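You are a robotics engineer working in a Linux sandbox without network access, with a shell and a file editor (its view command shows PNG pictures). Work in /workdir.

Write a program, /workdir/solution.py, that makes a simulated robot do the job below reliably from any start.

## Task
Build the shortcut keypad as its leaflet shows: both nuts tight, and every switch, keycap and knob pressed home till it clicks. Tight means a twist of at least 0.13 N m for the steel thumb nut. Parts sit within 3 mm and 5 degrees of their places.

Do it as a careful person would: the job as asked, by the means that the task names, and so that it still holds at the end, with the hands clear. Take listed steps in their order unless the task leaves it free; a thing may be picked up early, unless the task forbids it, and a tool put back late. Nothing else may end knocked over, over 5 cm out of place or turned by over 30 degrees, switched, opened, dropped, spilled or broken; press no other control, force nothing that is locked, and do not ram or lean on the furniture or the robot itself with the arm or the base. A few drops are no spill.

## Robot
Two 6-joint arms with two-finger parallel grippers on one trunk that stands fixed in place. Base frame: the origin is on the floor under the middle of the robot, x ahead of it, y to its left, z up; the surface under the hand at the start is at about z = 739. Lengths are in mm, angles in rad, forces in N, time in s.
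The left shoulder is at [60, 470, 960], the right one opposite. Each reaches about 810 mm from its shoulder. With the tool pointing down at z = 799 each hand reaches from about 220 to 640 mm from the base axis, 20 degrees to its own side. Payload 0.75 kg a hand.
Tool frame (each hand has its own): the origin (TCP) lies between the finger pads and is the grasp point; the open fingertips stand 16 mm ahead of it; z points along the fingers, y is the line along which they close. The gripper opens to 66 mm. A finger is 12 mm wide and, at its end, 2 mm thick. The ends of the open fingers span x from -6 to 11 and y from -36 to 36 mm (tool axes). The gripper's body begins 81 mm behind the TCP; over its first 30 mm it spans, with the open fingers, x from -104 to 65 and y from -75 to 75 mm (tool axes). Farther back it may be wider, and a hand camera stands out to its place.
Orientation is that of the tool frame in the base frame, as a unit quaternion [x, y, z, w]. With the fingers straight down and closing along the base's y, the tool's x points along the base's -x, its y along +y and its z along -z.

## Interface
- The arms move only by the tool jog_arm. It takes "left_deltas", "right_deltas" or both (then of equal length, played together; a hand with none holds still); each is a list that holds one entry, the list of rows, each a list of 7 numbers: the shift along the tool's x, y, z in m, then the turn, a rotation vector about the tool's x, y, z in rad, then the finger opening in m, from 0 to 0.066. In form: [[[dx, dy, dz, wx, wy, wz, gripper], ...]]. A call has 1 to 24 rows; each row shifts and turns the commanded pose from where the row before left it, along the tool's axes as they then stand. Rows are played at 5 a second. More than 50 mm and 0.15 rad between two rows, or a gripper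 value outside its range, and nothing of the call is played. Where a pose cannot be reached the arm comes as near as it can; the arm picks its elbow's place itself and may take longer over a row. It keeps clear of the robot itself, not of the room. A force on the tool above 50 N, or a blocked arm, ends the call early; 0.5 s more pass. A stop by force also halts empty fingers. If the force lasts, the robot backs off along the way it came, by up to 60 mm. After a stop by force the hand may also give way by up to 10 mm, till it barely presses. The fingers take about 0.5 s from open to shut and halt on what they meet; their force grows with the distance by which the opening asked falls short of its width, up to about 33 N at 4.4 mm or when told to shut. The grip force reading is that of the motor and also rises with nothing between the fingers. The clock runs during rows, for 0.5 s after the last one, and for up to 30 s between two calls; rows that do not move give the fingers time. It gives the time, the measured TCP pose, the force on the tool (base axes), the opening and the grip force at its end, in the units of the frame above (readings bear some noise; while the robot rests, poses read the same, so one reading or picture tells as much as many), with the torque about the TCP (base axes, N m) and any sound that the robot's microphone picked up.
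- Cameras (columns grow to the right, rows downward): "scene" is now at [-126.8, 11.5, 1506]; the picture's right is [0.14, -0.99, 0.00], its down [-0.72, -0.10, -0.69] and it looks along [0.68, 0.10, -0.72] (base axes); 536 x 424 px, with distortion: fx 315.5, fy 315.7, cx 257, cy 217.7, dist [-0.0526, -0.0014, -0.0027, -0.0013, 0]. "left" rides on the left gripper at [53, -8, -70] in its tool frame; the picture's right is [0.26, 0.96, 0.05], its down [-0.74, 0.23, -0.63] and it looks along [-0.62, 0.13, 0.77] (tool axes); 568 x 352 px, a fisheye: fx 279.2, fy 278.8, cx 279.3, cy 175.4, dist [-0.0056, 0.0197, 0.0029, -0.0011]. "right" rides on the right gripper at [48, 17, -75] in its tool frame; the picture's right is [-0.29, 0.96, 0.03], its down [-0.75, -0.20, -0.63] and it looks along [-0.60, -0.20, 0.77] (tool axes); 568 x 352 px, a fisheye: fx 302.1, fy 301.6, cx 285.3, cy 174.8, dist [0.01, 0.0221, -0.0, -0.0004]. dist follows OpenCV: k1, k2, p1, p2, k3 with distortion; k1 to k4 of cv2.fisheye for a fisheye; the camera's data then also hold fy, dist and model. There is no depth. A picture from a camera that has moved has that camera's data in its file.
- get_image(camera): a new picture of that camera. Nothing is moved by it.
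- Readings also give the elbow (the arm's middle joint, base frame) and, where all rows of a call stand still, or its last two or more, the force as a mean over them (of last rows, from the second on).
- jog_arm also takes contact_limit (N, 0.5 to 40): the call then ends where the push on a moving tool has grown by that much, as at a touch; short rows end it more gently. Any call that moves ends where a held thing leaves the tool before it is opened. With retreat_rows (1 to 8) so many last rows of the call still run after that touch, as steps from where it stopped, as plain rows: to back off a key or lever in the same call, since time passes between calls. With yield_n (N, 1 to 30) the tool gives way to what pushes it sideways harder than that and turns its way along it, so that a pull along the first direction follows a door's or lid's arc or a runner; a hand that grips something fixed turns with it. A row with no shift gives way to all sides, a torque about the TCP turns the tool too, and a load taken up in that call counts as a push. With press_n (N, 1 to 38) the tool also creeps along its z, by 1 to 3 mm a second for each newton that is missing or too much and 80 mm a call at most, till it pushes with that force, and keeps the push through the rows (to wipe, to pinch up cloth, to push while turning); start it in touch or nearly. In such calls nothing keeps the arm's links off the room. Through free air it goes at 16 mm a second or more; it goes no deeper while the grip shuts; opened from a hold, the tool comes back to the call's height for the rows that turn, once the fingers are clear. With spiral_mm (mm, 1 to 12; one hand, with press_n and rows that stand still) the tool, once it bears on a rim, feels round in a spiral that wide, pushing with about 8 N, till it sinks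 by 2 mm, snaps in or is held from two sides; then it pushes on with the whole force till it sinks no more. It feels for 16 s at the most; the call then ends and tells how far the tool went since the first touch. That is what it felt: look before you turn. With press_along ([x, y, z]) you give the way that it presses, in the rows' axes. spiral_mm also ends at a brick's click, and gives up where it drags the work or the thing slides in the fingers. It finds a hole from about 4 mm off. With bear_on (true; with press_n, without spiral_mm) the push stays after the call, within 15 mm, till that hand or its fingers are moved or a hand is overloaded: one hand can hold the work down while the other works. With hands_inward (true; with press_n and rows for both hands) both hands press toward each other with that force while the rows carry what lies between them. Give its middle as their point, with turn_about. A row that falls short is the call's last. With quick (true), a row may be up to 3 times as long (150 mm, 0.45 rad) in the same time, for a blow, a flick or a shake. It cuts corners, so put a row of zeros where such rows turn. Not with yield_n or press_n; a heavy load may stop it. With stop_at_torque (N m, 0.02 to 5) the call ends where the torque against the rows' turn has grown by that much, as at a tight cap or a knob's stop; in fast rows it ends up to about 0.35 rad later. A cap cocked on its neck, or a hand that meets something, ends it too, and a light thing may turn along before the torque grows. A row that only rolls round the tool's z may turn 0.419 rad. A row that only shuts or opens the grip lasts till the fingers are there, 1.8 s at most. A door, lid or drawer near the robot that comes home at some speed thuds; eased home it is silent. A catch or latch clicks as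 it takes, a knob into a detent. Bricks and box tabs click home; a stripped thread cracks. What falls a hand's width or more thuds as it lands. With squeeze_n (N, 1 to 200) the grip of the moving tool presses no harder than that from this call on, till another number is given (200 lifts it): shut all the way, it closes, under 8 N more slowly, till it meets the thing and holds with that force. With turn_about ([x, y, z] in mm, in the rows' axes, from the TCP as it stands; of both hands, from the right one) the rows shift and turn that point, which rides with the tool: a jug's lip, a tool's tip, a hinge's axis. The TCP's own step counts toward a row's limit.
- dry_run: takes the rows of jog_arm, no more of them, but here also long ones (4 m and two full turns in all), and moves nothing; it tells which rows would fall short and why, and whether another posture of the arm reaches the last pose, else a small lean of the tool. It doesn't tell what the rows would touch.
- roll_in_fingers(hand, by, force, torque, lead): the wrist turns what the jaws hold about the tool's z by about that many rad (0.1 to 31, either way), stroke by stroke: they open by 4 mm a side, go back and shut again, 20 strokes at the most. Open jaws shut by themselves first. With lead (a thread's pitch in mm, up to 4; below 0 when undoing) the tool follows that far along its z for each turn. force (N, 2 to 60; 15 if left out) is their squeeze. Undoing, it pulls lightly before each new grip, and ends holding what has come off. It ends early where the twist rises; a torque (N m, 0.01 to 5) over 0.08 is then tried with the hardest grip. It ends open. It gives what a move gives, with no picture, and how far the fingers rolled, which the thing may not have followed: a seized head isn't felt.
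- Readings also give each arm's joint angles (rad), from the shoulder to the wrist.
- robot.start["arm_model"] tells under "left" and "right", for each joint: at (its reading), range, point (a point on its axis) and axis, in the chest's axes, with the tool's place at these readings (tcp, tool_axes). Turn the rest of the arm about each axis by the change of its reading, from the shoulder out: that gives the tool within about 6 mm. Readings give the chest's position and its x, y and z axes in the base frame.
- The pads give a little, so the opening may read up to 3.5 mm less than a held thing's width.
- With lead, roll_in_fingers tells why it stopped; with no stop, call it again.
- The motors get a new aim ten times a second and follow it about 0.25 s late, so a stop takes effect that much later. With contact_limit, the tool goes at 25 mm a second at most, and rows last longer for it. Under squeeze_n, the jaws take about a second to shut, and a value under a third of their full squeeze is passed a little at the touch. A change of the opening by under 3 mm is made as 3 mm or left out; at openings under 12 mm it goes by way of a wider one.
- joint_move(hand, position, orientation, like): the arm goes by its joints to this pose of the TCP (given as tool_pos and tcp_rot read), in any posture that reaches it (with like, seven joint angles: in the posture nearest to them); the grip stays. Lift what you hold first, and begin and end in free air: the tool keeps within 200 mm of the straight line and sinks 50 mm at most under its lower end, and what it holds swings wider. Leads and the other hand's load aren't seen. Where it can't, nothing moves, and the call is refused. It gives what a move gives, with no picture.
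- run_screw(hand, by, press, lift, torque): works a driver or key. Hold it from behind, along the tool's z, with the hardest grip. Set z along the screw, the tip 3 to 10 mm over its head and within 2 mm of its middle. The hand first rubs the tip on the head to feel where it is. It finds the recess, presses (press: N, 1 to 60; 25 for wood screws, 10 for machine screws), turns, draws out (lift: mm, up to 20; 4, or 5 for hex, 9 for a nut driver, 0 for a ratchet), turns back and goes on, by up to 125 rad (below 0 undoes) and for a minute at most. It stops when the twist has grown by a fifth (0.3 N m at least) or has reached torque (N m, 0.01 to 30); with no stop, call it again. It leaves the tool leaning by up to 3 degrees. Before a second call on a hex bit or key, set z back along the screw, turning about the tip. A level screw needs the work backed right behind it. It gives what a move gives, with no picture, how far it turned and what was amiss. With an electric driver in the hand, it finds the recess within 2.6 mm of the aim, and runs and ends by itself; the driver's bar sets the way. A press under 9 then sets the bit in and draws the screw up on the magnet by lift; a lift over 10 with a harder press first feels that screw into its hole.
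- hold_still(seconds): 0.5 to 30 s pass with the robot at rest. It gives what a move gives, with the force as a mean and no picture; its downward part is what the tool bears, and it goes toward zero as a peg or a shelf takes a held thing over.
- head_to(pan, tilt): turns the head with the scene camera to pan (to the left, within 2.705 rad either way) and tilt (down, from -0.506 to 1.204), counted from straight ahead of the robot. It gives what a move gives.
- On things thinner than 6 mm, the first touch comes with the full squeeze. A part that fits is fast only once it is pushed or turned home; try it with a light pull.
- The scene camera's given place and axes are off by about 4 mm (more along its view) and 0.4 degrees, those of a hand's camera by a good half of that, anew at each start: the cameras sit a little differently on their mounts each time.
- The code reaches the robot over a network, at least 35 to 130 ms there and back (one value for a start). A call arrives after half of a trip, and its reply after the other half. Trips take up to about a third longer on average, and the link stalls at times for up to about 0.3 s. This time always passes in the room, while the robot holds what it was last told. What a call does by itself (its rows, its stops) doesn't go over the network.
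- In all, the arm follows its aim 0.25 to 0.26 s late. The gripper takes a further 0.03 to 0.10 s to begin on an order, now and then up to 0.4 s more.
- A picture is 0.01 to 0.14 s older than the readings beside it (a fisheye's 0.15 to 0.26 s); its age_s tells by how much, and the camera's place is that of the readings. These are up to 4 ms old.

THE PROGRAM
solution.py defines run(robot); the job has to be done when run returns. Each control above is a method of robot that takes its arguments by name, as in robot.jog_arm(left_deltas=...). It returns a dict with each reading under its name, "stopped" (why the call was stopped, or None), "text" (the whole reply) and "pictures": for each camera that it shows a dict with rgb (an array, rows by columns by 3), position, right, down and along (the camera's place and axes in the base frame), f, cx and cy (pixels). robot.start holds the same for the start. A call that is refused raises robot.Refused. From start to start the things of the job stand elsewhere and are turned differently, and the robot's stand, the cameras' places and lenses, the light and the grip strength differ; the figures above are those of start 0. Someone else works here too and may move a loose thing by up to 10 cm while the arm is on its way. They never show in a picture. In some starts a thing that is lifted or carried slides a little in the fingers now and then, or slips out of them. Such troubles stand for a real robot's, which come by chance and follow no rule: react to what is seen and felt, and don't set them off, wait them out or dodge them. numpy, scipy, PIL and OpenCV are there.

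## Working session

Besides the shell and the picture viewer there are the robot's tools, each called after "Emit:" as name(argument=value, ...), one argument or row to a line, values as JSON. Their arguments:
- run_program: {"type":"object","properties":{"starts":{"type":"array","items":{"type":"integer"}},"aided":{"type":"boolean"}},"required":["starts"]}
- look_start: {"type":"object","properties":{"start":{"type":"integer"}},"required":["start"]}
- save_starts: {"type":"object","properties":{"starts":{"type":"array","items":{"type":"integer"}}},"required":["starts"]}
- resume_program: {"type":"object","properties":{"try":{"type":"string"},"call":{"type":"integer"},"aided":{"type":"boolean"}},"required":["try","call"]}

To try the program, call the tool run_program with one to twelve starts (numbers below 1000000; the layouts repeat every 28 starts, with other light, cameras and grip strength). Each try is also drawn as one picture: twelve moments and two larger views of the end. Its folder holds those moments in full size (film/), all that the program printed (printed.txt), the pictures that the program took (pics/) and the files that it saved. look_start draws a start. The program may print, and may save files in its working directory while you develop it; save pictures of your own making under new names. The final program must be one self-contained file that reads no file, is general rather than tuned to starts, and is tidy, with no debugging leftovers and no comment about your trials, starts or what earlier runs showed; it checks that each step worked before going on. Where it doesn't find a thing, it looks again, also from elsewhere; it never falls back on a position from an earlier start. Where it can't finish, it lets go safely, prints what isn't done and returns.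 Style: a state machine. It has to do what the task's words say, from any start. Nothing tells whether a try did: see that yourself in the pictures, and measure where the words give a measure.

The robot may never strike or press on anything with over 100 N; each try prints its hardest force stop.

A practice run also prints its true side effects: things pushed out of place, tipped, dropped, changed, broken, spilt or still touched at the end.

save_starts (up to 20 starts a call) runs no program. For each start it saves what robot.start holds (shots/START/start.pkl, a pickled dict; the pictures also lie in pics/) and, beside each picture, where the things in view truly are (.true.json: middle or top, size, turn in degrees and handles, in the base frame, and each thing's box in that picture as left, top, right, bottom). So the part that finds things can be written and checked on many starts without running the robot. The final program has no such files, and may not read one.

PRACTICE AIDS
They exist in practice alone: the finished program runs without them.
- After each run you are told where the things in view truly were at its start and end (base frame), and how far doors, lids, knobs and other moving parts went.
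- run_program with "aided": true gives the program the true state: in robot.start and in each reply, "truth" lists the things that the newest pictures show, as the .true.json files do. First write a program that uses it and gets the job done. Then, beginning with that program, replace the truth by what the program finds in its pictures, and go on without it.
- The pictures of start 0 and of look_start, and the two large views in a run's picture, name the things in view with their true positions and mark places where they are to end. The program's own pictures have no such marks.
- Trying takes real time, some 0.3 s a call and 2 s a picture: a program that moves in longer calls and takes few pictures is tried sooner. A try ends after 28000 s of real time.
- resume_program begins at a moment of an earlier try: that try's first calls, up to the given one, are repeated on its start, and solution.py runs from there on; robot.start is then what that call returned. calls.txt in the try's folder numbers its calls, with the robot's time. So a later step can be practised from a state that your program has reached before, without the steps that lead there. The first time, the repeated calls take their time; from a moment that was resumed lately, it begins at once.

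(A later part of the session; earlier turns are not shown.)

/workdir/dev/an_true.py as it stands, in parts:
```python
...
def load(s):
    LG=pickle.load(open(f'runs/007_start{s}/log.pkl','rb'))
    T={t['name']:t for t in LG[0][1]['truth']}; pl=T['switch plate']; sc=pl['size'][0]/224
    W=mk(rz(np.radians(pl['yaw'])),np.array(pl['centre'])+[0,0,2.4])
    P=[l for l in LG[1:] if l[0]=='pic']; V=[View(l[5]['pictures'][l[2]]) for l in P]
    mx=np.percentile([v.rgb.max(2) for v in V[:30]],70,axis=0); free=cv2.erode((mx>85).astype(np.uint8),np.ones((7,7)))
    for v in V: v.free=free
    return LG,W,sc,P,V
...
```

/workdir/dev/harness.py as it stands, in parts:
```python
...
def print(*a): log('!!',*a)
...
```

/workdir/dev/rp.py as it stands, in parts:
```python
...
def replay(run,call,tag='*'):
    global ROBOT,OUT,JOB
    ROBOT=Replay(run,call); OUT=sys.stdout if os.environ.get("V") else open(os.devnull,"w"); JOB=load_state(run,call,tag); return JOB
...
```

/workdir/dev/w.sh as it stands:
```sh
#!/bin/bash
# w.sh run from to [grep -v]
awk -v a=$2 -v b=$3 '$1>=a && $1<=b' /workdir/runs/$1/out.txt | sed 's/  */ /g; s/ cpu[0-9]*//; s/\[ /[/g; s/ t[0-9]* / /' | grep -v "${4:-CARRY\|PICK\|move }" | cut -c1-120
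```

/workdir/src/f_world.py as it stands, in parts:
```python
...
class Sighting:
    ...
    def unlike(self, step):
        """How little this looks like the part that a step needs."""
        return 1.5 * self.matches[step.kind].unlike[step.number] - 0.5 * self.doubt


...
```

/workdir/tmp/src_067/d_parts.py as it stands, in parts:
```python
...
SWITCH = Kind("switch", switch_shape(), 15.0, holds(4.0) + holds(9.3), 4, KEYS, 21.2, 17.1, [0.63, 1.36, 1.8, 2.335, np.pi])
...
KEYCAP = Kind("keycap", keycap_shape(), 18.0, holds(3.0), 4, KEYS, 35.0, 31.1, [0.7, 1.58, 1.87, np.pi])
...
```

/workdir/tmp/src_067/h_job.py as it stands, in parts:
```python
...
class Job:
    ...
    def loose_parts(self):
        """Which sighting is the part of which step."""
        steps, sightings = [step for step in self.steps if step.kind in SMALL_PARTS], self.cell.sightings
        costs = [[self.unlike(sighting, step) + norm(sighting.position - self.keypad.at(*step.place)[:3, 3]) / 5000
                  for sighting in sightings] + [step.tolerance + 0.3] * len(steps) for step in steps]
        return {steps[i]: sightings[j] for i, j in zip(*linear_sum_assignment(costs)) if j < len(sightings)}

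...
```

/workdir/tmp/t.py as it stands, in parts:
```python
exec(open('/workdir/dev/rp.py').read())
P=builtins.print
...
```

View /workdir/tmp/m.png

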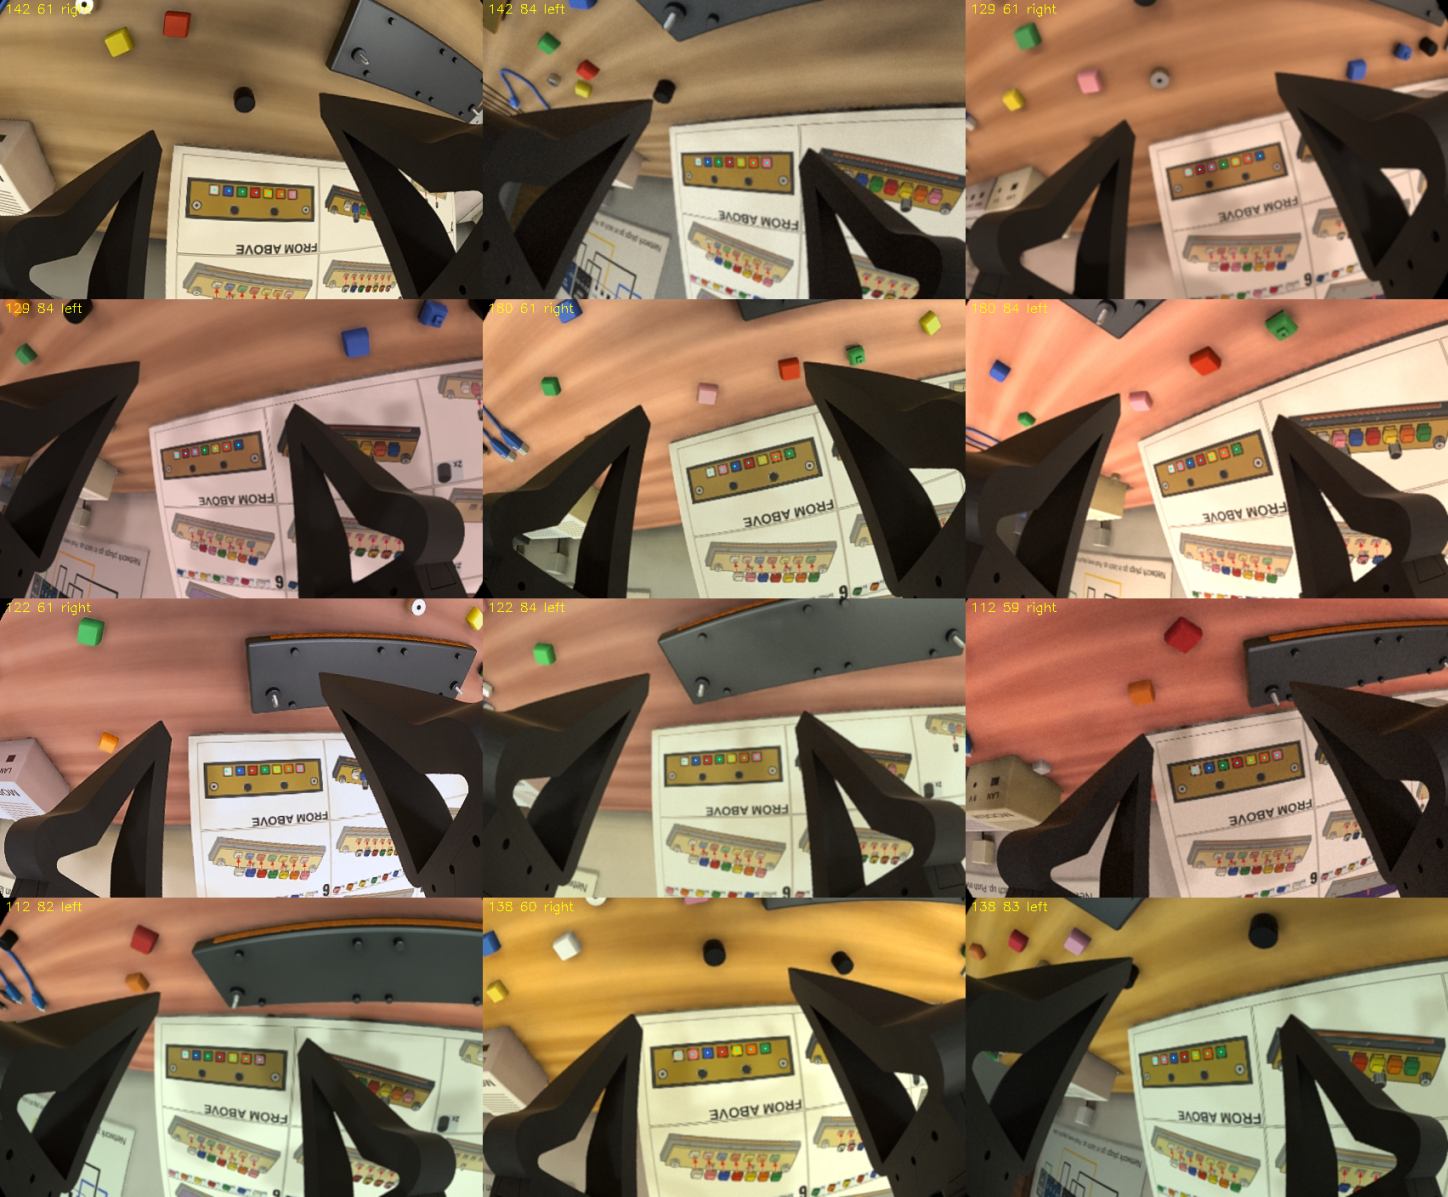

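```bash
cd /workdir && cat > dev/cm.py <<'EOF'
exec(open('/workdir/dev/rp.py').read())
import sys
run,call=sys.argv[1],int(sys.argv[2]); kind={'s':SWITCH,'k':KEYCAP}[sys.argv[3]]
j=replay(run,call); L=j.loose_parts(); inv={v:k for k,v in L.items()}
for s in j.cell.sightings:
    m=s.matches[kind]
    if m.unlike.min()<1.1 or s in inv and inv[s].kind is kind: builtins.print(s.position.round(),s.best.lie.kind.name,'sc%.2f'%m.score,m.unlike.round(2),inv.get(s))
EOF
python dev/cm.py 067_start142 916 s; echo; bash dev/w.sh 067_start129 618 970 'CARRY\|PICK\|move \|twist\|fit \|press' | cut -c1-110
```

```text
[ 342. -189.  731.] keycap sc0.50 [1.91 2.78 2.2  3.31 2.09 2.78 0.91] keycap 7
[452. 326. 731.] switch sc0.77 [1.63 2.16 2.43 2.27 1.9  0.3  2.18] switch 6
[ 670. -180.  746.] thumb nut sc0.33 [2.37 3.21 2.52 3.78 2.59 3.44 1.  ] None
[376. 288. 730.] switch sc0.75 [1.89 2.41 1.67 2.98 0.56 1.99 1.3 ] switch 5
[524. 304. 737.] switch sc0.62 [1.7  2.53 1.92 3.06 1.8  2.43 0.66] None
[664. 284. 732.] switch sc0.70 [1.56 1.96 0.92 2.65 1.57 2.67 1.04] switch 3
[ 288. -259.  732.] switch sc0.42 [1.97 2.86 2.31 3.4  2.42 3.08 1.  ] None
[546. 209. 737.] switch sc0.57 [1.07 2.   1.78 2.46 2.19 2.33 1.3 ] None
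[ 689. -186.  734.] switch sc0.33 [2.19 3.01 2.35 3.59 2.53 3.35 1.09] None
[ 194. -356.  734.] switch sc0.66 [1.37 2.27 1.75 2.8  1.94 2.54 0.58] switch 7
[685. 246. 733.] keycap sc0.34 [2.35 3.16 2.46 3.72 2.52 3.27 1.01] None
[642. 175. 732.] switch sc0.72 [0.96 0.68 0.97 1.39 2.05 2.3  1.9 ] switch 2
[378. 416. 730.] switch sc0.79 [0.58 0.56 1.35 0.93 2.19 1.94 1.91] switch 1

618 sits [0.2 -0.2 24.5 0. -1.2 -0. ] | steel thu 380 -58 z26 yaw57 tilt0
618 !! done thumb nut 2 2.5
618 FIND switch 1
626 inspect switch 0.78 tip0.0 [534.5 130.6 0.4] col1 0.24
626 PLAN left direct lean 0.10 at [537. 129. 754.] hind 0.00
636 gap 14.4
638 at [115.6 57.4 24.6 0.6 2. -5.6] | blue key 537 131 z25 yaw66 tilt1
640 at [-0.4 -2.1 48.2 -0. 0. -0.5] | blue key 407 112 z49 yaw72 tilt1
642 at [-1.8 0.7 28.7 0.2 0.2 -0.3] | blue key 407 115 z30 yaw72 tilt1
642 REGRIP switch 1
644 at [3.5 -2.9 22. -0.9 -1.1 -0.1] | blue key 411 110 z23 yaw72 tilt3
650 gap 14.1
651 at [4.9 -4.9 23.1 2. 0.3 -2.7] | blue key 412 110 z24 yaw72 tilt10
651 SEAT switch 1
653 at [2.4 0.4 21.3 3.1 0.8 -0.2] | blue key 411 116 z22 yaw74 tilt11
656 at [-0.3 0.9 19.6 2.9 1.6 -0.2] | blue key 409 117 z21 yaw74 tilt11
656 ROCK switch 1
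658 PRESS switch 1
666 CHECK switch 1
670 sits [-1.5 -0.8 22.1 0.4 -0.2 0.3] | blue key 409 118 z19 yaw74 tilt23
670 PUSH_HOME switch 1
686 !! switch 1: it did not click
686 RECOVER switch 1
692 CHECK switch 1
696 sits [-1.2 -0.5 21.8 0.4 -0.3 -0.1] | blue key 408 117 z19 yaw72 tilt22
696 PUSH_HOME switch 1
713 !! switch 1: it did not click
713 RECOVER switch 1
725 inspect switch 0.68 tip0.0 [407.3 121.1 21.3] col1 0.54
725 FIND switch 1
731 inspect switch 0.68 tip0.0 [407.4 120.9 21.2] col1 0.49
731 PLAN left direct lean -0.30 at [404. 111. 772.] hind 0.02
746 unsettled [-0.46 0.58 -2.13 -0. ]
747 gap 14.4
749 at [1.2 5.2 44.5 19.9 17.5 -88.6] | blue key 409 117 z41 yaw73 tilt22
751 at [-1.7 1.2 41.5 0.4 0.3 -0.1] | blue key 408 118 z41 yaw163 tilt4
753 at [-0.9 0.4 27.1 0.2 0.1 0.1] | blue key 409 117 z27 yaw163 tilt4
753 REGRIP switch 1
755 at [3.9 -3.4 21.9 -0.9 -1.2 -0. ] | blue key 412 112 z23 yaw162 tilt1
762 gap 14.4
763 at [3.1 -2.2 21.5 -1. 0.9 0.6] | blue key 411 113 z23 yaw162 tilt0
763 SEAT switch 1
765 at [2.7 1.2 20.9 -0.2 0.7 -0.1] | blue key 411 117 z23 yaw161 tilt1
767 at [-0.2 0.3 17.3 -0.6 1.2 0. ] | blue key 409 117 z20 yaw162 tilt0
767 PRESS switch 1
769 >> heard: snap
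773 CHECK switch 1
773 sits [0.2 0.4 16.1 -1.4 -0. 90.1] | blue key 409 117 z18 yaw162 tilt0
773 !! done switch 1 2
773 FIND switch 2
779 inspect switch 0.46 tip0.0 [494.1 375.1 -1.1] col2 1.12
779 SURVEY switch 2
833 parts 14 of 78 missing ['switch 6'] worst 0.67 scale 1.000
833 FIND switch 2
840 inspect switch 0.71 tip0.0 [518. 231.2 5.8] col6 0.51
840 SURVEY switch 2
892 parts 14 of 85 missing ['switch 6'] worst 0.69 scale 1.000
892 FIND switch 2
898 inspect switch 0.72 tip0.0 [518. 231.4 5.6] col2 0.48
898 PLAN left direct lean -0.00 at [516. 228. 758.] hind 0.51
910 gap 14.4
912 at [68.9 168.3 29.6 0.8 1. -102.5] | red key s 519 231 z31 yaw-121 tilt1
915 at [0.5 1.6 45.7 -0.1 -0.1 -0.4] | red key s 402 95 z46 yaw-19 tilt1
917 at [-1. 0.6 29. 0.2 0.2 -0. ] | red key s 401 94 z30 yaw-19 tilt1
917 REGRIP switch 2
919 at [2.5 -2.6 22.2 -0.6 -0.9 0.1] | red key s 403 91 z23 yaw-18 tilt2
925 gap 13.7
926 at [3.8 -4.1 22.1 0.7 -0.3 0.2] | red key s 404 91 z24 yaw-18 tilt0
926 SEAT switch 2
928 at [2.7 1.1 21.4 1.9 -0.4 0.2] | red key s 404 96 z23 yaw-18 tilt1
931 at [-0. 0.1 18.9 1.5 0.2 -0. ] | red key s 401 96 z20 yaw-18 tilt1
931 ROCK switch 2
933 PRESS switch 2
941 CHECK switch 2
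945 sits [-0.1 -0. 17. -0.1 -0.2 -0.2] | red key s 400 97 z18 yaw-18 tilt0
945 PUSH_HOME switch 2
962 !! switch 2: it did not click
962 RECOVER switch 2
968 CHECK switch 2
```

```bash
cd /workdir && cat dev/zm.py; python dev/zm.py 067_start142 378,416,738 30 6 912 914 916; cp tmp/m.png tmp/m0.png;  python dev/zm.py 067_start142 642,175,738 30 6 906 908 910; cp tmp/m.png tmp/m1.png; python dev/zm.py 067_start129 494,375,744 30 6 775 777 779; cp tmp/m.png tmp/m2.png; python dev/zm.py 067_start129 518,231,748 30 6 894 896 898; python -c "
import cv2,numpy as np
a=[cv2.imread('tmp/m%s.png'%k) for k in ('0','1','2','')]
a=[i[:,:i.shape[1]//2] for i in a]
cv2.imwrite('tmp/m.png',np.vstack([np.hstack(a[:2]),np.hstack(a[2:])]))"
```

```text
# zm.py run name mm cols calls... : zoom on the true place of a thing
exec(open('/workdir/dev/rp.py').read())
run,name,mm,cols=sys.argv[1],sys.argv[2],float(sys.argv[3]),int(sys.argv[4]); C=calls_of(run); ims=[]
want=[n for a in sys.argv[5:] for n in range(int(a.split('-')[0]),int(a.split('-')[-1])+1) if n in C and C[n][0]=='get_image']
S=sorted((int(f.split('state_')[1].split('_')[0]) for f in glob.glob(f'/workdir/runs/{run}/dbg/state_*')))
for n in want:
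    j=replay(run,max(s for s in S if s<=max(n,S[1])))
    if ',' in name: p=np.array(list(map(float,name.split(','))))
    else: p=np.array(min(((abs(k-n+0.5),t['centre']) for k in C for t in C[k][2].get('truth') or [] if name in t['name']))[1])
    v=view_at(j,n); q=apply(inverse(v.camera),p); z=unit(q); up=v.camera[:3,:3].T@UP; x=unit(np.cross(z,up)); 
    im,_=v.flatten(pose(np.stack([x,np.cross(z,x),z],1),q),(110,110),mm/220); im=np.ascontiguousarray((255*(im/255)**0.7).clip(0,255).astype(np.uint8))
    cv2.putText(im,str(n),(2,12),0,0.45,(255,255,0)); ims.append(im)
save('m.png',grid(ims,cols))
```

View /workdir/tmp/m.png

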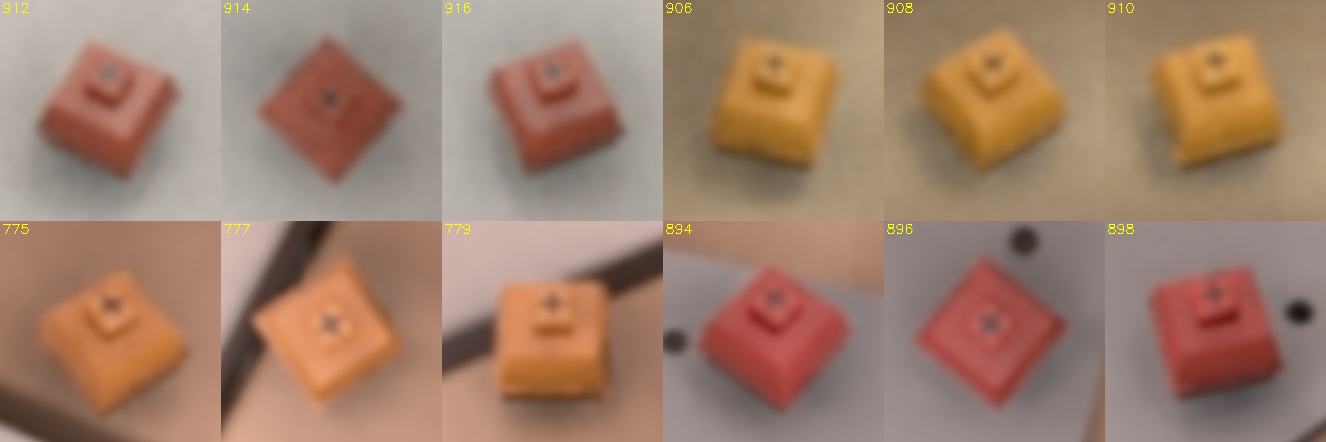

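```bash
cd /workdir && cat dev/col.py; python - <<'EOF'
import pickle
d=pickle.load(open('/workdir/tmp/col_043_start28.pkl','rb')); print(type(d),len(d)); print(d[0] if isinstance(d,(list,tuple)) else d)
EOF
cat dev/off.py | head -30; cat dev/insp.py
```

```text
# collects colours of inspected parts whose number is known
exec(open('/workdir/dev/rp.py').read())
import re
D=[]
for d in sorted(glob.glob('/workdir/runs/04[468]*')+glob.glob('/workdir/runs/05[13]*')):
    run=d.split('/')[-1]; L=open(d+'/out.txt').read().split('\n')
    try: C=calls_of(run)
    except Exception: continue
    for i,l in enumerate(L):
        m=re.match(r'(\d+) t\d+ PICK (switch|keycap) (\d)',l)
        if not m: continue
        n=int(m.group(1)); nm=[re.search(r'\| (\w+) ',x) for x in L[i:i+25] if ' at [' in x]; nm=[x.group(1) for x in nm if x]
        try: j=upgrade(replay(run,n,'PLAN'))
        except Exception: continue
        kind=j.step.kind; M=j.sighting.matches[kind]
        if M.lie.tip or not nm or j.step.setbacks>1.6 or j.room.bench+10<M.frame[2,3]: continue
        ns=[k for k in sorted(C) if k<=n and C[k][0]=='get_image'][-(3 if run>'05' else 2):]
        V=[view_at(j,k) for k in ns]; M=Match(V,[1]*len(V),M.frame,j.keypad.scale,kind.lies[0],[0],4)
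        painted=kind.shape.points[kind.shape.points[:,2]>=8*(kind is SWITCH)]; inner=0.35*painted.mean(0)+0.65*painted
        p=j.cell.palettes[V[0].arm]
        D.append(dict(run=run,kind=kind.name,k=j.step.number,name=nm[0],side=V[0].arm.side,paper=p.paper,keys=p.keys,cols=[v.colours(v.pixels(apply(f.pose,inner))[None])[0] for v,f in zip(V,M.fits)]))
pickle.dump(D,open('/workdir/tmp/col.pkl','wb')); builtins.print(len(D))
<class 'dict'> 4
{'run': '043_start28', 'order': ['pink', 'orange', 'yellow', 'red', 'green', 'blue', 'white'], 'pal': {'right': {'paper': array([228.62375, 225.59572, 211.6535 ], dtype=float32), 'keys': array([[ 0.7317625 , -0.3555289 ,  0.24858212],
       [ 0.9130955 ,  0.21788302,  0.4657985 ],
       [ 0.66093105,  0.6809785 ,  0.5132179 ],
       [ 0.93630725, -0.14352472,  0.5042438 ],
       [-0.39715034,  0.8326822 ,  0.41068977],
       [-0.71594596, -0.5929047 ,  0.43234894],
       [ 0.13164555,  0.08047505,  0.05082912]], dtype=float32)}, 'left': {'paper': array([217.42249, 187.52696, 160.59285], dtype=float32), 'keys': array([[ 0.7477518 , -0.3006236 ,  0.24249496],
       [ 0.89222074,  0.30145302,  0.47857267],
       [ 0.6239238 ,  0.71546674,  0.5149348 ],
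       [ 0.9455425 , -0.04562616,  0.50123686],
       [-0.46594405,  0.78220457,  0.37947562],
       [-0.667106  , -0.64511484,  0.42725655],
       [ 0.01202254,  0.00970327,  0.01490695]], dtype=float32)}}, 'parts': [{'run': '043_start28', 'name': 'pink key switch', 'how': 'survey', 'w': [np.float64(1.619015338727815e-05), np.float64(1.0420171768753848e-05), np.float64(5.043771695397892e-06)], 'sides': ['left', 'left', 'left'], 'cols': [array([[254.87265, 202.37193, 195.28941],
       [254.47823, 199.70268, 192.77707],
       [254.33923, 198.20499, 191.23395],
       [254.20035, 196.54147, 189.54642],
       [253.9634 , 195.21329, 188.34386],
       [254.34738, 196.16643, 189.63834],
       [254.15224, 195.57144, 189.17642],
       [253.86368, 195.95515, 189.85599],
       [254.0844 , 198.33116, 192.5854 ],
       [254.61258, 201.73825, 196.32588],
       [254.82912, 203.20804, 198.06203],
       [253.11458, 198.87924, 193.47586],
       [252.01239, 195.39636, 189.27618],
       [250.75629, 190.66219, 184.59875],
       [252.23143, 191.13135, 185.36203],
       [252.84735, 191.96977, 186.79707],
       [252.71616, 192.86275, 187.92053],
       [253.42311, 196.11682, 191.27316],
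       [253.99689, 200.45479, 195.65733],
       [254.48694, 205.78824, 200.99754],
       [254.41928, 208.09662, 203.36812],
       [253.55243, 204.17973, 199.8367 ],
       [251.7514 , 198.53674, 194.5549 ],
       [252.73572, 199.45842, 195.3407 ],
       [253.57675, 202.87076, 198.10057],
       [254.50206, 206.57182, 201.48586],
       [254.44907, 207.71509, 202.89037],
       [254.0986 , 207.88025, 202.91957],
       [254.38083, 208.08868, 203.20392],
       [254.6322 , 208.11351, 203.16539],
       [254.43689, 206.72987, 201.68076],
       [254.21269, 205.87993, 200.70389],
       [254.44214, 206.45135, 201.00214],
       [252.75479, 205.02701, 199.25244],
       [253.11137, 204.93379, 199.15298],
       [254.31844, 205.1839 , 199.17328],
       [253.73492, 202.34131, 195.78033],
       [253.24417, 200.53152, 193.77026],
       [254.03333, 201.75674, 194.88539],
       [254.80035, 203.49597, 196.45578],
       [246.49992, 180.15503, 172.02527],
       [249.89397, 186.87878, 178.89859],
       [253.04485, 193.89876, 186.12862],
       [254.07088, 197.52568, 189.77481],
       [254.37097, 199.5183 , 191.85628],
       [254.59991, 201.24269, 193.69737],
       [230.55904, 152.18051, 148.15253],
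       [242.55058, 167.27443, 163.23842],
       [248.59415, 180.71161, 176.39893],
       [252.98654, 192.25104, 187.69646],
       [253.77002, 197.9804 , 193.18753],
       [254.34715, 200.9893 , 195.96465],
       [228.1983 , 154.46161, 152.32626],
       [240.1095 , 171.57436, 168.83018],
       [247.27916, 185.79428, 182.13257],
       [252.21854, 198.15532, 193.7503 ],
       [254.51894, 205.75862, 200.95157],
       [254.8033 , 207.97841, 203.06366],
       [254.78775, 208.6071 , 203.07172],
       [254.77847, 208.55984, 203.13344],
       [254.7645 , 208.43852, 203.1145 ],
       [254.74889, 208.32283, 203.08246],
       [254.71803, 208.13765, 203.01154],
       [254.68942, 207.93304, 202.90082],
       [248.52429, 187.3999 , 180.48355],
       [248.58582, 186.06845, 179.38504],
       [249.86298, 186.6794 , 180.89383],
       [246.39035, 178.15292, 173.52463],
       [237.41489, 165.9921 , 162.10307],
       [230.42644, 157.3607 , 153.77733],
       [230.01433, 156.03961, 152.98415],
       [232.4892 , 158.64174, 156.00217],
       [232.23605, 157.93512, 155.77768],
       [232.46454, 159.54523, 157.29506],
       [235.48984, 165.56383, 163.1684 ],
       [242.3013 , 180.23424, 176.81897],
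       [241.79568, 187.92105, 183.12471],
       [230.3335 , 182.11316, 176.06772],
       [226.60135, 179.80368, 173.49442],
       [220.9405 , 175.24358, 168.55914],
       [210.92706, 165.65866, 158.38635],
       [219.84904, 172.92152, 165.69064],
       [240.15935, 188.38934, 181.3381 ],
       [248.17464, 190.512  , 183.58957],
       [249.74243, 191.63115, 184.79869],
       [248.32645, 188.71179, 181.80217],
       [248.50287, 187.72374, 181.181  ],
       [250.73782, 189.26419, 183.71295],
       [246.49638, 179.90434, 175.44128],
       [242.63245, 174.65198, 171.09099],
       [242.76056, 177.24683, 173.84319],
       [239.79634, 173.61517, 170.55551],
       [237.36186, 169.7981 , 167.06435],
       [239.00937, 172.25565, 169.49503],
       [245.32668, 183.7406 , 180.40701],
       [244.84769, 191.4763 , 186.82507],
       [237.84082, 189.0041 , 183.39005],
       [232.4973 , 185.23616, 179.26663],
       [240.13937, 193.29732, 187.56706],
       [239.92567, 194.0129 , 188.06197],
       [231.11765, 184.63187, 178.35141],
       [234.02087, 186.69113, 180.11812],
       [246.1435 , 196.81424, 190.12523],
       [250.54651, 195.70273, 189.08972],
       [249.05814, 189.40952, 182.51715],
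       [249.90677, 191.01022, 184.17969],
       [250.65501, 192.98088, 186.25607],
       [233.0842 , 160.3781 , 156.69028],
       [237.25328, 165.79349, 162.06525],
       [240.66487, 170.25188, 166.41623],
       [233.10701, 161.82079, 159.49461],
       [236.25629, 167.04283, 164.57306],
       [239.86237, 173.07848, 170.39218],
       [232.5254 , 185.9696 , 179.89174],
       [237.78122, 191.20157, 185.32858],
       [243.59824, 197.01225, 191.35326],
       [239.26517, 187.50783, 181.50865],
       [237.98459, 185.55852, 180.28955],
       [225.63454, 172.8739 , 167.35359],
       [214.13663, 164.99847, 158.47777],
       [206.13338, 160.14186, 152.83183],
       [204.38701, 159.1151 , 151.53647],
       [218.41896, 170.8853 , 163.57971],
       [229.76852, 179.43936, 172.49619]], dtype=float32), array([[252.51332, 180.87411, 173.33327],
       [251.13147, 179.66959, 172.60378],
       [247.8561 , 174.93182, 167.74557],
       [239.56238, 166.32541, 158.20142],
       [225.38864, 152.64252, 144.26721],
       [220.1477 , 147.66187, 138.9342 ],
       [225.99957, 152.13396, 144.17662],
       [235.56592, 160.14528, 152.60512],
       [245.41281, 167.93454, 161.35777],
       [246.7722 , 168.64854, 162.39047],
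       [250.66751, 170.53052, 166.78296],
       [252.89929, 169.84926, 169.17955],
       [253.25446, 168.88364, 169.38866],
       [253.58357, 168.94269, 169.57689],
       [254.01337, 169.94856, 170.51935],
       [254.42325, 171.91368, 172.48618],
       [252.88425, 170.33893, 171.20883],
       [252.17174, 169.86852, 170.98134],
       [252.14464, 169.89426, 171.1347 ],
       [252.7836 , 169.89767, 171.05418],
       [252.5001 , 168.17004, 169.15178],
       [246.90453, 159.64874, 160.73685],
       [243.12198, 152.5592 , 153.59407],
       [237.17719, 145.48123, 146.40155],
       [235.59871, 144.02187, 144.8156 ],
       [236.328  , 145.8832 , 146.68546],
       [241.324  , 152.81915, 153.40154],
       [247.72264, 162.18861, 162.45763],
       [252.09456, 171.5052 , 171.50742],
       [254.24365, 177.51964, 177.06534],
       [254.34897, 178.64941, 177.72357],
       [253.42085, 175.6815 , 174.52638],
       [253.42693, 174.58759, 173.28467],
       [253.5549 , 174.77267, 173.20493],
       [253.9197 , 176.00458, 174.3909 ],
       [254.44743, 178.23393, 176.51628],
       [254.51091, 179.26923, 177.22086],
       [254.61606, 180.38576, 177.79628],
       [254.13696, 180.38217, 176.21979],
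       [253.084  , 180.03354, 173.28548],
       [249.7145 , 172.65602, 165.63625],
       [250.61324, 174.32208, 167.35065],
       [251.59348, 176.1349 , 169.31673],
       [252.25528, 177.63736, 170.7576 ],
       [252.33461, 178.60208, 171.33447],
       [251.77945, 178.98079, 170.961  ],
       [253.09616, 169.4358 , 169.79942],
       [253.14018, 170.1476 , 169.9306 ],
       [253.17227, 170.86224, 170.01886],
       [252.69026, 171.22797, 169.44005],
       [251.19193, 170.89206, 167.54639],
       [249.63535, 170.40924, 165.5372 ],
       [231.11465, 141.52692, 140.59322],
       [240.12563, 149.6007 , 149.13885],
       [247.28876, 157.95758, 157.75314],
       [252.59431, 165.25699, 165.28731],
       [254.1988 , 169.31467, 169.59683],
       [254.32288, 171.09645, 171.75017],
       [218.11359, 133.2301 , 130.39462],
       [230.10626, 144.34692, 142.07571],
       [240.65466, 156.6685 , 154.99329],
       [249.46219, 168.56435, 167.4949 ],
       [252.05658, 174.95999, 173.95389],
       [254.09453, 179.09262, 178.20926],
       [245.05365, 169.3922 , 167.38135],
       [230.35295, 154.63846, 152.38556],
       [211.21777, 135.88141, 133.74252],
       [212.41046, 136.15938, 134.59268],
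       [222.83748, 144.94653, 144.17584],
       [235.9812 , 156.49265, 156.49792],
       [243.32108, 162.72205, 163.41559],
       [246.06247, 164.38467, 165.68797],
       [242.13412, 157.77257, 159.67892],
       [233.68494, 146.9602 , 149.1228 ],
       [225.35458, 137.54225, 139.55655],
       [217.32492, 129.36356, 131.17216],
       [217.34918, 129.35033, 130.76208],
       [217.6007 , 129.41125, 130.42291],
       [227.94345, 140.25229, 140.73973],
       [236.11691, 150.25168, 150.33032],
       [244.10117, 160.75659, 160.35156],
       [249.98854, 170.61925, 169.84453],
       [252.23026, 176.01349, 174.96191],
       [249.64215, 174.35913, 172.78587],
       [244.99573, 170.33884, 165.42648],
       [230.08575, 156.03345, 150.25197],
       [217.13933, 143.34236, 137.70367],
       [214.52829, 140.37885, 134.73589],
       [228.68036, 152.52579, 147.81166],
       [234.16441, 156.12526, 153.56834],
       [231.54813, 152.87532, 151.7751 ],
       [235.9863 , 156.492  , 156.48337],
       [243.02597, 162.49326, 163.14748],
       [246.31091, 164.73419, 166.02058],
       [242.19556, 159.23279, 160.69849],
       [241.3918 , 158.41322, 159.51532],
       [237.38382, 154.5613 , 155.09009],
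       [243.28406, 160.8754 , 160.9937 ],
       [245.6175 , 164.05814, 163.60168],
       [250.14319, 170.9049 , 170.12047],
       [252.31982, 176.19966, 175.13744],
       [249.67113, 174.46248, 172.84879],
       [249.13303, 174.1436 , 171.95432],
       [249.18935, 174.60826, 170.94516],
       [248.9505 , 173.91544, 171.85466],
       [248.67192, 173.87822, 171.07358],
       [249.26076, 174.78758, 170.83156],
       [231.46571, 152.66887, 151.85333],
       [232.08737, 153.69928, 151.99695],
       [235.6013 , 157.67715, 154.71213],
       [231.90158, 144.82573, 146.96187],
       [238.31772, 152.74577, 154.79054],
       [244.04382, 160.31963, 162.15448],
       [234.95442, 148.68808, 148.8365 ],
       [240.28792, 155.74387, 155.57489],
       [246.13872, 163.52814, 163.00757],
       [207.72816, 132.67842, 130.0459 ],
       [212.67058, 136.35277, 134.84528],
       [217.91711, 140.71486, 140.01314],
       [228.33783, 149.7743 , 149.29982],
       [237.05032, 158.8446 , 157.95738],
       [237.01611, 160.41785, 158.81863],
       [230.35295, 154.63846, 152.38556],
       [214.60498, 139.65685, 136.884  ]], dtype=float32), array([[229.92366 , 155.52118 , 138.29256 ],
       [236.92673 , 159.77669 , 145.50548 ],
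       [240.1701  , 161.46075 , 148.97813 ],
       [239.631   , 160.2638  , 148.74092 ],
       [238.15166 , 157.88556 , 147.21945 ],
       [238.50285 , 157.04533 , 147.1295  ],
       [237.61105 , 155.75314 , 145.61507 ],
       [237.74602 , 155.41719 , 144.96518 ],
       [241.40227 , 157.92274 , 147.70476 ],
       [239.57703 , 156.6018  , 145.83577 ],
       [241.61584 , 156.71077 , 148.23203 ],
       [246.66275 , 157.82072 , 153.8634  ],
       [242.41635 , 152.26111 , 150.98215 ],
       [239.36073 , 149.03354 , 149.0819  ],
       [234.22076 , 144.83267 , 145.20609 ],
       [232.15378 , 143.69783 , 144.16556 ],
       [231.87082 , 143.89952 , 144.40433 ],
       [236.38873 , 148.71895 , 149.19775 ],
       [241.51807 , 154.0507  , 154.60251 ],
       [244.28653 , 157.62831 , 158.22183 ],
       [246.23137 , 159.30655 , 159.99252 ],
       [245.13504 , 156.82782 , 157.53673 ],
       [243.30449 , 153.40385 , 153.7183  ],
       [241.47485 , 149.93758 , 149.7931  ],
       [240.73564 , 147.49124 , 147.04672 ],
       [241.77074 , 147.40866 , 146.69696 ],
       [242.34125 , 148.12764 , 146.72305 ],
       [243.59714 , 150.54614 , 148.05183 ],
       [247.17647 , 155.88904 , 151.87814 ],
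       [243.97734 , 156.95137 , 149.31227 ],
       [240.27016 , 155.55173 , 145.96301 ],
       [235.75867 , 150.69914 , 141.56554 ],
       [228.51128 , 144.15042 , 134.5339  ],
       [226.00264 , 142.56279 , 132.47977 ],
       [226.90628 , 144.3738  , 134.09149 ],
       [225.86365 , 144.93652 , 133.64276 ],
       [224.49277 , 145.06332 , 132.83759 ],
       [224.44568 , 145.87784 , 133.12006 ],
       [225.12128 , 148.57329 , 133.70496 ],
       [226.263   , 151.84827 , 134.64609 ],
       [237.60094 , 153.29929 , 147.65166 ],
       [237.17142 , 154.42255 , 146.76099 ],
       [236.75829 , 155.40155 , 145.96324 ],
< truncated lines 325-11388 >
... ],
       [ 40.13366 ,  76.80437 , 146.30077 ],
       [ 39.348614,  76.91025 , 146.68918 ],
       [ 38.006973,  76.522964, 146.14975 ],
       [ 41.72322 ,  81.39834 , 149.14983 ],
       [ 41.685345,  81.47419 , 149.32277 ],
       [ 40.91364 ,  80.43913 , 148.40927 ],
       [ 40.144554,  79.3829  , 147.46187 ],
       [ 39.327087,  78.34239 , 146.62785 ],
       [ 38.9628  ,  77.747475, 146.13678 ],
       [ 44.502407,  80.590965, 147.25621 ],
       [ 44.25672 ,  80.60189 , 147.0966  ],
       [ 44.44348 ,  80.80208 , 147.46024 ],
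       [ 44.550873,  80.92141 , 147.756   ],
       [ 44.715588,  81.031586, 148.12003 ],
       [ 44.95683 ,  81.28921 , 148.63393 ],
       [ 40.6492  ,  79.28146 , 148.8436  ],
       [ 40.623566,  78.70539 , 148.6675  ],
       [ 39.997375,  78.264366, 147.76187 ],
       [ 39.59412 ,  78.24434 , 147.20287 ],
       [ 39.547684,  77.81449 , 146.45708 ],
       [ 38.4754  ,  77.15975 , 145.83769 ],
       [ 37.96415 ,  77.10916 , 145.87788 ],
       [ 39.628376,  78.67839 , 147.28955 ],
       [ 40.211525,  79.59742 , 147.99167 ],
       [ 39.03886 ,  78.38855 , 147.2974  ],
       [ 39.35392 ,  78.23691 , 147.53015 ],
       [ 40.17963 ,  78.7925  , 147.91933 ],
       [ 38.49579 ,  77.72505 , 146.73499 ],
       [ 39.280952,  78.51354 , 147.63293 ],
       [ 39.33843 ,  78.480064, 146.92972 ],
       [ 39.28279 ,  78.352036, 146.82735 ],
       [ 40.30403 ,  78.73279 , 148.23698 ],
       [ 41.02939 ,  79.50957 , 148.80032 ],
       [ 40.476692,  79.578964, 148.31544 ],
       [ 39.83934 ,  79.32588 , 148.06642 ],
       [ 40.137173,  79.199936, 148.28494 ],
       [ 39.534798,  77.68808 , 146.15103 ],
       [ 38.44056 ,  77.8986  , 146.93846 ],
       [ 39.237377,  78.440186, 146.71695 ]], dtype=float32), array([[ 73.16945 , 121.88875 , 207.61906 ],
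       [ 72.78347 , 121.24502 , 206.4349  ],
       [ 72.984344, 121.33629 , 205.95938 ],
       [ 73.72688 , 121.478355, 205.48962 ],
       [ 73.9755  , 121.530174, 204.91254 ],
       [ 73.686584, 121.12714 , 204.32645 ],
       [ 73.61017 , 121.038155, 203.49208 ],
       [ 73.52209 , 121.449066, 203.99959 ],
       [ 72.68947 , 120.236755, 203.50385 ],
       [ 72.238945, 119.98775 , 203.21335 ],
       [ 72.70434 , 120.793144, 203.78958 ],
       [ 72.05751 , 120.35896 , 203.73628 ],
       [ 71.55211 , 120.05547 , 204.33192 ],
       [ 72.09491 , 120.58153 , 205.51353 ],
       [ 72.145805, 120.74954 , 205.51768 ],
       [ 72.57931 , 121.27509 , 206.01816 ],
       [ 70.76957 , 119.727905, 204.38586 ],
       [ 69.59889 , 118.283646, 203.06134 ],
       [ 70.12753 , 118.96992 , 203.76878 ],
       [ 70.84708 , 118.78874 , 203.5782  ],
       [ 70.785255, 117.952515, 202.706   ],
       [ 72.62899 , 119.880196, 203.60092 ],
       [ 74.61349 , 122.38936 , 205.32759 ],
       [ 74.40855 , 122.129395, 206.03706 ],
       [ 74.61949 , 122.6843  , 206.94681 ],
       [ 75.82815 , 122.86244 , 207.86314 ],
       [ 75.41819 , 122.60031 , 207.30118 ],
       [ 74.46252 , 122.42011 , 206.42468 ],
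       [ 73.3014  , 119.65948 , 202.60086 ],
       [ 60.59455 , 105.00371 , 185.19524 ],
       [ 53.633484,  97.14283 , 175.62491 ],
       [ 54.896362,  99.074036, 177.18785 ],
       [ 54.983925,  99.62355 , 177.29353 ],
       [ 56.005585, 100.69655 , 177.91528 ],
       [ 56.08263 , 100.37046 , 177.35698 ],
       [ 55.753384, 100.17223 , 177.43494 ],
       [ 55.232   , 100.02585 , 178.21461 ],
       [ 55.53044 , 100.33661 , 178.69049 ],
       [ 54.34858 ,  97.94688 , 176.85971 ],
       [ 54.8068  ,  98.43337 , 176.82764 ],
       [ 55.595062,  99.24731 , 176.15721 ],
       [ 55.061825,  98.02359 , 175.22424 ],
       [ 54.309883,  97.14792 , 174.78001 ],
       [ 53.897415,  96.83737 , 174.21779 ],
       [ 54.173004,  98.15494 , 173.96501 ],
       [ 62.130592, 108.27253 , 186.1553  ],
       [ 75.33089 , 122.763435, 203.53125 ],
       [ 77.21129 , 124.94563 , 207.29243 ],
       [ 76.76753 , 124.32673 , 207.26366 ],
       [ 76.58573 , 124.27864 , 207.48578 ],
       [ 76.33704 , 123.60042 , 206.66072 ],
       [ 74.359436, 121.5593  , 204.93813 ],
       [ 73.99206 , 120.982414, 204.7713  ],
       [ 76.53375 , 123.687294, 207.50633 ],
       [ 77.764145, 125.2594  , 209.9223  ],
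       [ 76.592896, 124.80387 , 209.73656 ],
       [ 75.44005 , 123.99034 , 208.6615  ],
       [ 73.967964, 122.38804 , 207.45476 ],
       [ 73.73291 , 122.17985 , 208.19862 ],
       [ 73.668396, 122.41491 , 208.38109 ],
       [ 72.84915 , 122.34208 , 207.88228 ],
       [ 72.64837 , 121.90732 , 206.94121 ],
       [ 72.582436, 121.17415 , 205.80382 ],
       [ 73.55531 , 121.25394 , 205.46257 ],
       [ 73.276855, 120.63109 , 204.08302 ],
       [ 73.332504, 120.60511 , 203.67496 ],
       [ 73.22208 , 120.36493 , 203.22852 ],
       [ 73.43516 , 121.07755 , 204.00099 ],
       [ 72.82669 , 120.007935, 203.49512 ],
       [ 71.48949 , 119.015625, 202.15504 ],
       [ 70.8123  , 119.34159 , 201.91066 ],
       [ 70.62929 , 119.45455 , 201.96948 ],
       [ 70.48349 , 119.47527 , 202.85364 ],
       [ 70.93196 , 119.5839  , 204.16467 ],
       [ 71.64115 , 120.14232 , 204.98636 ],
       [ 72.50698 , 120.949554, 205.73158 ],
       [ 71.727234, 120.75904 , 205.66745 ],
       [ 70.1136  , 119.17797 , 204.13666 ],
       [ 69.8892  , 118.49831 , 203.6249  ],
       [ 70.949554, 119.599236, 204.57356 ],
       [ 70.85169 , 118.60435 , 203.74986 ],
       [ 71.350945, 118.49591 , 203.26167 ],
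       [ 73.609886, 121.45307 , 204.70708 ],
       [ 75.03264 , 123.24901 , 206.57048 ],
       [ 74.20955 , 122.23079 , 206.54486 ],
       [ 74.89934 , 122.68004 , 207.5512  ],
       [ 76.033966, 122.95031 , 208.50182 ],
       [ 74.86671 , 122.65975 , 207.51122 ],
       [ 74.42943 , 122.38139 , 206.36366 ],
       [ 71.080444, 117.21611 , 199.86401 ],
       [ 66.36872 , 111.86725 , 193.62924 ],
       [ 66.43972 , 112.871864, 194.41481 ],
       [ 66.431145, 112.65812 , 193.75633 ],
       [ 68.01637 , 114.43354 , 194.68765 ],
       [ 67.00483 , 113.132675, 192.85713 ],
       [ 66.55479 , 112.61187 , 192.69153 ],
       [ 67.111755, 113.01665 , 193.67703 ],
       [ 66.25272 , 111.99869 , 192.73174 ],
       [ 65.46223 , 110.821915, 191.59415 ],
       [ 66.93148 , 112.7914  , 192.91467 ],
       [ 66.887665, 112.51706 , 191.85107 ],
       [ 66.69442 , 111.93782 , 191.54672 ],
       [ 67.76229 , 112.45544 , 192.85524 ],
       [ 67.84994 , 112.98813 , 193.21324 ],
       [ 66.41355 , 112.57341 , 191.52185 ],
       [ 73.79994 , 121.064674, 201.11713 ],
       [ 77.26011 , 125.02236 , 207.12096 ],
       [ 76.8852  , 124.56138 , 207.28769 ],
       [ 76.63986 , 124.31535 , 207.42575 ],
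       [ 76.86239 , 124.17667 , 207.1503  ],
       [ 75.080284, 122.36611 , 205.4694  ],
       [ 73.82465 , 120.88185 , 204.52971 ],
       [ 75.60968 , 122.659195, 206.42085 ],
       [ 77.69078 , 125.010124, 209.3824  ],
       [ 77.02016 , 124.87334 , 209.91983 ],
       [ 75.910805, 124.5214  , 209.24205 ],
       [ 74.62262 , 123.10742 , 207.91426 ],
       [ 73.74364 , 122.24173 , 207.89922 ],
       [ 73.97254 , 122.59151 , 208.56992 ],
       [ 72.91649 , 122.05432 , 208.07304 ],
       [ 72.717255, 122.81633 , 207.37944 ],
       [ 71.6941  , 121.66255 , 206.13005 ],
       [ 73.4575  , 121.9339  , 206.2802  ],
       [ 74.226654, 121.28711 , 205.41821 ],
       [ 73.70705 , 120.19276 , 203.70581 ],
       [ 72.31647 , 119.22595 , 202.27997 ],
       [ 71.40336 , 118.88276 , 201.60896 ],
       [ 70.477745, 117.94612 , 201.23601 ],
       [ 70.03969 , 117.29314 , 200.39172 ],
       [ 69.044586, 117.699615, 199.84627 ],
       [ 68.7548  , 117.98407 , 199.97911 ],
       [ 69.0541  , 118.99303 , 201.56651 ],
       [ 69.89554 , 119.14386 , 203.73575 ],
       [ 70.854614, 119.348755, 204.24974 ],
       [ 72.085045, 120.61383 , 205.53723 ],
       [ 71.86472 , 120.38155 , 205.66827 ],
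       [ 70.96228 , 119.52957 , 205.02005 ],
       [ 71.74556 , 120.14698 , 205.30458 ],
       [ 72.75269 , 121.42598 , 205.89256 ],
       [ 72.51915 , 120.85038 , 205.65994 ],
       [ 73.53055 , 122.037926, 206.31078 ],
       [ 74.9664  , 123.87604 , 208.09825 ],
       [ 73.62763 , 122.07699 , 207.29282 ],
       [ 73.12653 , 121.210846, 206.74628 ],
       [ 74.73309 , 121.86672 , 207.86919 ],
       [ 75.23961 , 122.21875 , 208.07893 ],
       [ 75.2103  , 122.22858 , 207.59904 ],
       [ 75.30109 , 122.96849 , 207.10588 ],
       [ 74.8734  , 123.36245 , 206.07289 ],
       [ 74.74727 , 122.60235 , 204.87708 ],
       [ 73.578705, 121.89758 , 203.73639 ],
       [ 73.04156 , 121.02649 , 203.63773 ],
       [ 73.42117 , 120.78858 , 203.58391 ],
       [ 73.32261 , 121.03185 , 203.44395 ],
       [ 73.89708 , 121.176155, 204.21484 ],
       [ 75.87798 , 122.84655 , 205.27821 ],
       [ 76.598915, 123.09185 , 206.10811 ],
       [ 75.447205, 122.296455, 205.5503  ],
       [ 76.505615, 123.777504, 206.93925 ],
       [ 76.59774 , 123.981094, 207.21152 ],
       [ 76.480576, 124.00329 , 207.30249 ],
       [ 75.81866 , 123.01576 , 206.3907  ],
       [ 73.75453 , 120.876114, 204.64859 ],
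       [ 73.83558 , 120.766205, 204.79836 ],
       [ 76.736145, 123.955574, 208.07668 ],
       [ 77.57617 , 125.2224  , 210.24884 ],
       [ 76.19585 , 124.76337 , 209.72498 ],
       [ 74.785385, 123.2352  , 207.942   ],
       [ 73.58479 , 121.65867 , 207.06944 ],
       [ 73.566414, 121.748   , 207.57123 ],
       [ 73.23815 , 121.95273 , 207.78134 ],
       [ 72.723755, 122.48818 , 207.9463  ],
       [ 72.87692 , 122.01305 , 208.01312 ],
       [ 72.85663 , 122.15833 , 208.0809  ],
       [ 72.81587 , 122.25369 , 208.09802 ],
       [ 72.81427 , 121.144455, 205.92471 ],
       [ 72.68399 , 120.934296, 205.72807 ],
       [ 72.51005 , 120.73034 , 205.54414 ],
       [ 54.463436,  97.918495, 176.2775  ],
       [ 58.606056, 102.72432 , 182.35446 ],
       [ 63.35381 , 108.18683 , 189.1542  ],
       [ 55.597885, 100.27643 , 176.4485  ],
       [ 59.725525, 105.46131 , 182.78693 ],
       [ 63.975586, 110.37765 , 188.55865 ],
       [ 72.75861 , 122.317154, 208.08075 ],
       [ 72.6985  , 122.34897 , 208.04662 ],
       [ 72.654396, 122.416565, 208.01373 ],
       [ 72.78621 , 122.57882 , 208.00085 ],
       [ 72.91024 , 122.75122 , 207.98813 ],
       [ 73.03971 , 122.90957 , 207.96193 ],
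       [ 72.09323 , 120.34606 , 205.32922 ],
       [ 71.62995 , 119.95696 , 205.16214 ],
       [ 71.30825 , 119.65616 , 204.97198 ],
       [ 71.0046  , 119.37383 , 204.73517 ],
       [ 70.70882 , 119.11014 , 204.5308  ],
       [ 70.42009 , 118.893326, 204.29622 ],
       [ 67.69858 , 113.239555, 195.24422 ],
       [ 71.78906 , 118.14505 , 201.108   ],
       [ 75.10531 , 122.17128 , 206.05157 ],
       [ 75.11774 , 122.82837 , 207.14224 ],
       [ 74.76901 , 122.78395 , 207.52615 ],
       [ 74.77275 , 122.48527 , 207.74385 ],
       [ 68.90209 , 115.74981 , 194.85278 ],
       [ 74.48236 , 121.83865 , 202.09578 ],
       [ 76.06236 , 123.57555 , 204.74277 ],
       [ 77.49262 , 125.16316 , 207.21338 ],
       [ 77.353676, 124.991165, 207.4552  ],
       [ 77.17691 , 124.77675 , 207.619   ],
       [ 74.68991 , 122.78708 , 205.56519 ],
       [ 73.681335, 121.98639 , 204.70311 ],
       [ 73.6236  , 121.404045, 204.53183 ],
       [ 73.82146 , 121.40348 , 204.49884 ],
       [ 73.853615, 122.26056 , 204.95425 ],
       [ 74.50552 , 123.11197 , 205.81714 ],
       [ 74.550125, 122.79753 , 205.51094 ],
       [ 73.46292 , 122.25591 , 205.1622  ],
       [ 73.11699 , 121.63745 , 205.4509  ],
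       [ 73.004005, 121.136765, 205.39789 ],
       [ 72.630035, 120.712906, 205.02852 ],
       [ 73.186745, 120.938385, 205.42192 ],
       [ 74.66985 , 122.607605, 206.30467 ],
       [ 74.62257 , 122.5951  , 205.9269  ],
       [ 74.70186 , 122.03283 , 205.33426 ],
       [ 75.70246 , 122.63057 , 205.44116 ],
       [ 75.34295 , 122.28231 , 205.86783 ],
       [ 74.02299 , 120.77837 , 205.16408 ],
       [ 73.76985 , 121.03837 , 204.92397 ],
       [ 74.2334  , 122.54272 , 205.40146 ],
       [ 74.625534, 122.823944, 205.64178 ],
       [ 74.34374 , 123.24131 , 205.73859 ],
       [ 73.62178 , 121.64689 , 205.80876 ],
       [ 75.25066 , 122.64193 , 205.34477 ]], dtype=float32)]}]}
# offline helpers: load src, replay a recording
import sys; sys.path.insert(0,'/workdir/dev')
from lib import *
import time
for _f in sorted(glob.glob('/workdir/src/*.py')): exec(compile(open(_f).read(),_f,'exec'))
np.set_printoptions(precision=2,suppress=True,linewidth=220)
class Fake:
    def __init__(s,start): s.start=start
def truth_of(rec):
    T={}
    for n,kw,r in rec:
        if isinstance(r,dict):
            for t in r.get('truth') or []: T[(t['name'],tuple(t['centre']))]=t
    return list(T.values())
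def true_pose(t): return level([*t['centre'][:2],t['foot_top_z'][0]],np.radians(t['yaw']))
def pics(rec):
    gap={}
    for i,(n,kw,r) in enumerate(rec):
        if not isinstance(r,dict): continue
        for s in ('left','right'): gap[s]=r.get(s+'_finger_gap',gap.get(s))
        if 'left_tool_pos' in r: last=r
        if n=='get_image': yield i,kw['camera'],r['pictures'][kw['camera']],last
def overlay(view,shape,rel,k=1.5,box=None,text='',fit=None,size=None):
    P,t=shape.seen_from(inverse(rel)[:3,3]); uv=view.pixels(apply(rel,P))
    if box is None: c,r=(284,176),(284,176)
    else:
        c=(uv.min(0)+uv.max(0))/2; r=(uv.max(0)-uv.min(0)).max()/2*box; k=size/2/r+1e-9
    dots=[(uv,(0,255,255))]
    if fit is not None and fit.support>0:
        u=view.pixels(apply(rel,fit.points)); dots=[(u[fit.hits>0.4],(0,255,0)),(u[fit.hits<=0.4],(255,0,0))]
# re-evaluates recorded inspections: insp.py run nviews calls...
exec(open('/workdir/dev/rp.py').read())
import re
run=sys.argv[1]; nv=int(sys.argv[2]); L=open(f'/workdir/runs/{run}/out.txt').read().split('\n')
want=set(map(int,sys.argv[3:]))
for l in L:
    m=re.match(r'(\d+) .*inspect (\D+) \S+ tip\S+ \[(.*?)\]',l)
    if not m or want and int(m.group(1)) not in want: continue
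    n=int(m.group(1)); p=np.array(m.group(3).split(),float)
    f=sorted((int(os.path.basename(f).split('_')[1]),f) for f in glob.glob(f'/workdir/runs/{run}/dbg/state_*.pkl'))
    k=min([a for a,_ in f if a>=n] or [f[-1][0]]); j=upgrade(replay(run,k)); C=ROBOT.C
    ns=[k for k in sorted(C) if k<=n and C[k][0]=='get_image'][-nv:]
    V=[view_at(j,k) for k in ns]
    t0=time.time(); s=Sighting(V,np.r_[p[:2],j.room.bench+(SWITCH.home if j.cell.covers(j.keypad,p+[0,0,j.room.bench]) else 0)],j.keypad.scale,j.cell.palettes,True,True)
    ts=[t for k in range(n-4,n+8) if k in C for t in C[k][2].get('truth') or [] if norm(np.array(t['centre'][:2])-p[:2])<18 and t['size'][0]<25]
    B=next(t for t in C[0][2]['truth'] if t['name']=='keypad base')['foot_top_z'][0]
    builtins.print(l[l.index('inspect')+8:],'=>',desc(s),'tilt %.0f'%np.degrees(tilt_of(s.best.frame)),ts and (ts[0]['name'][:8],ts[0]['foot_top_z'][0]-B,ts[0]['tilt']),n,'%.1fs'%(time.time()-t0))
```

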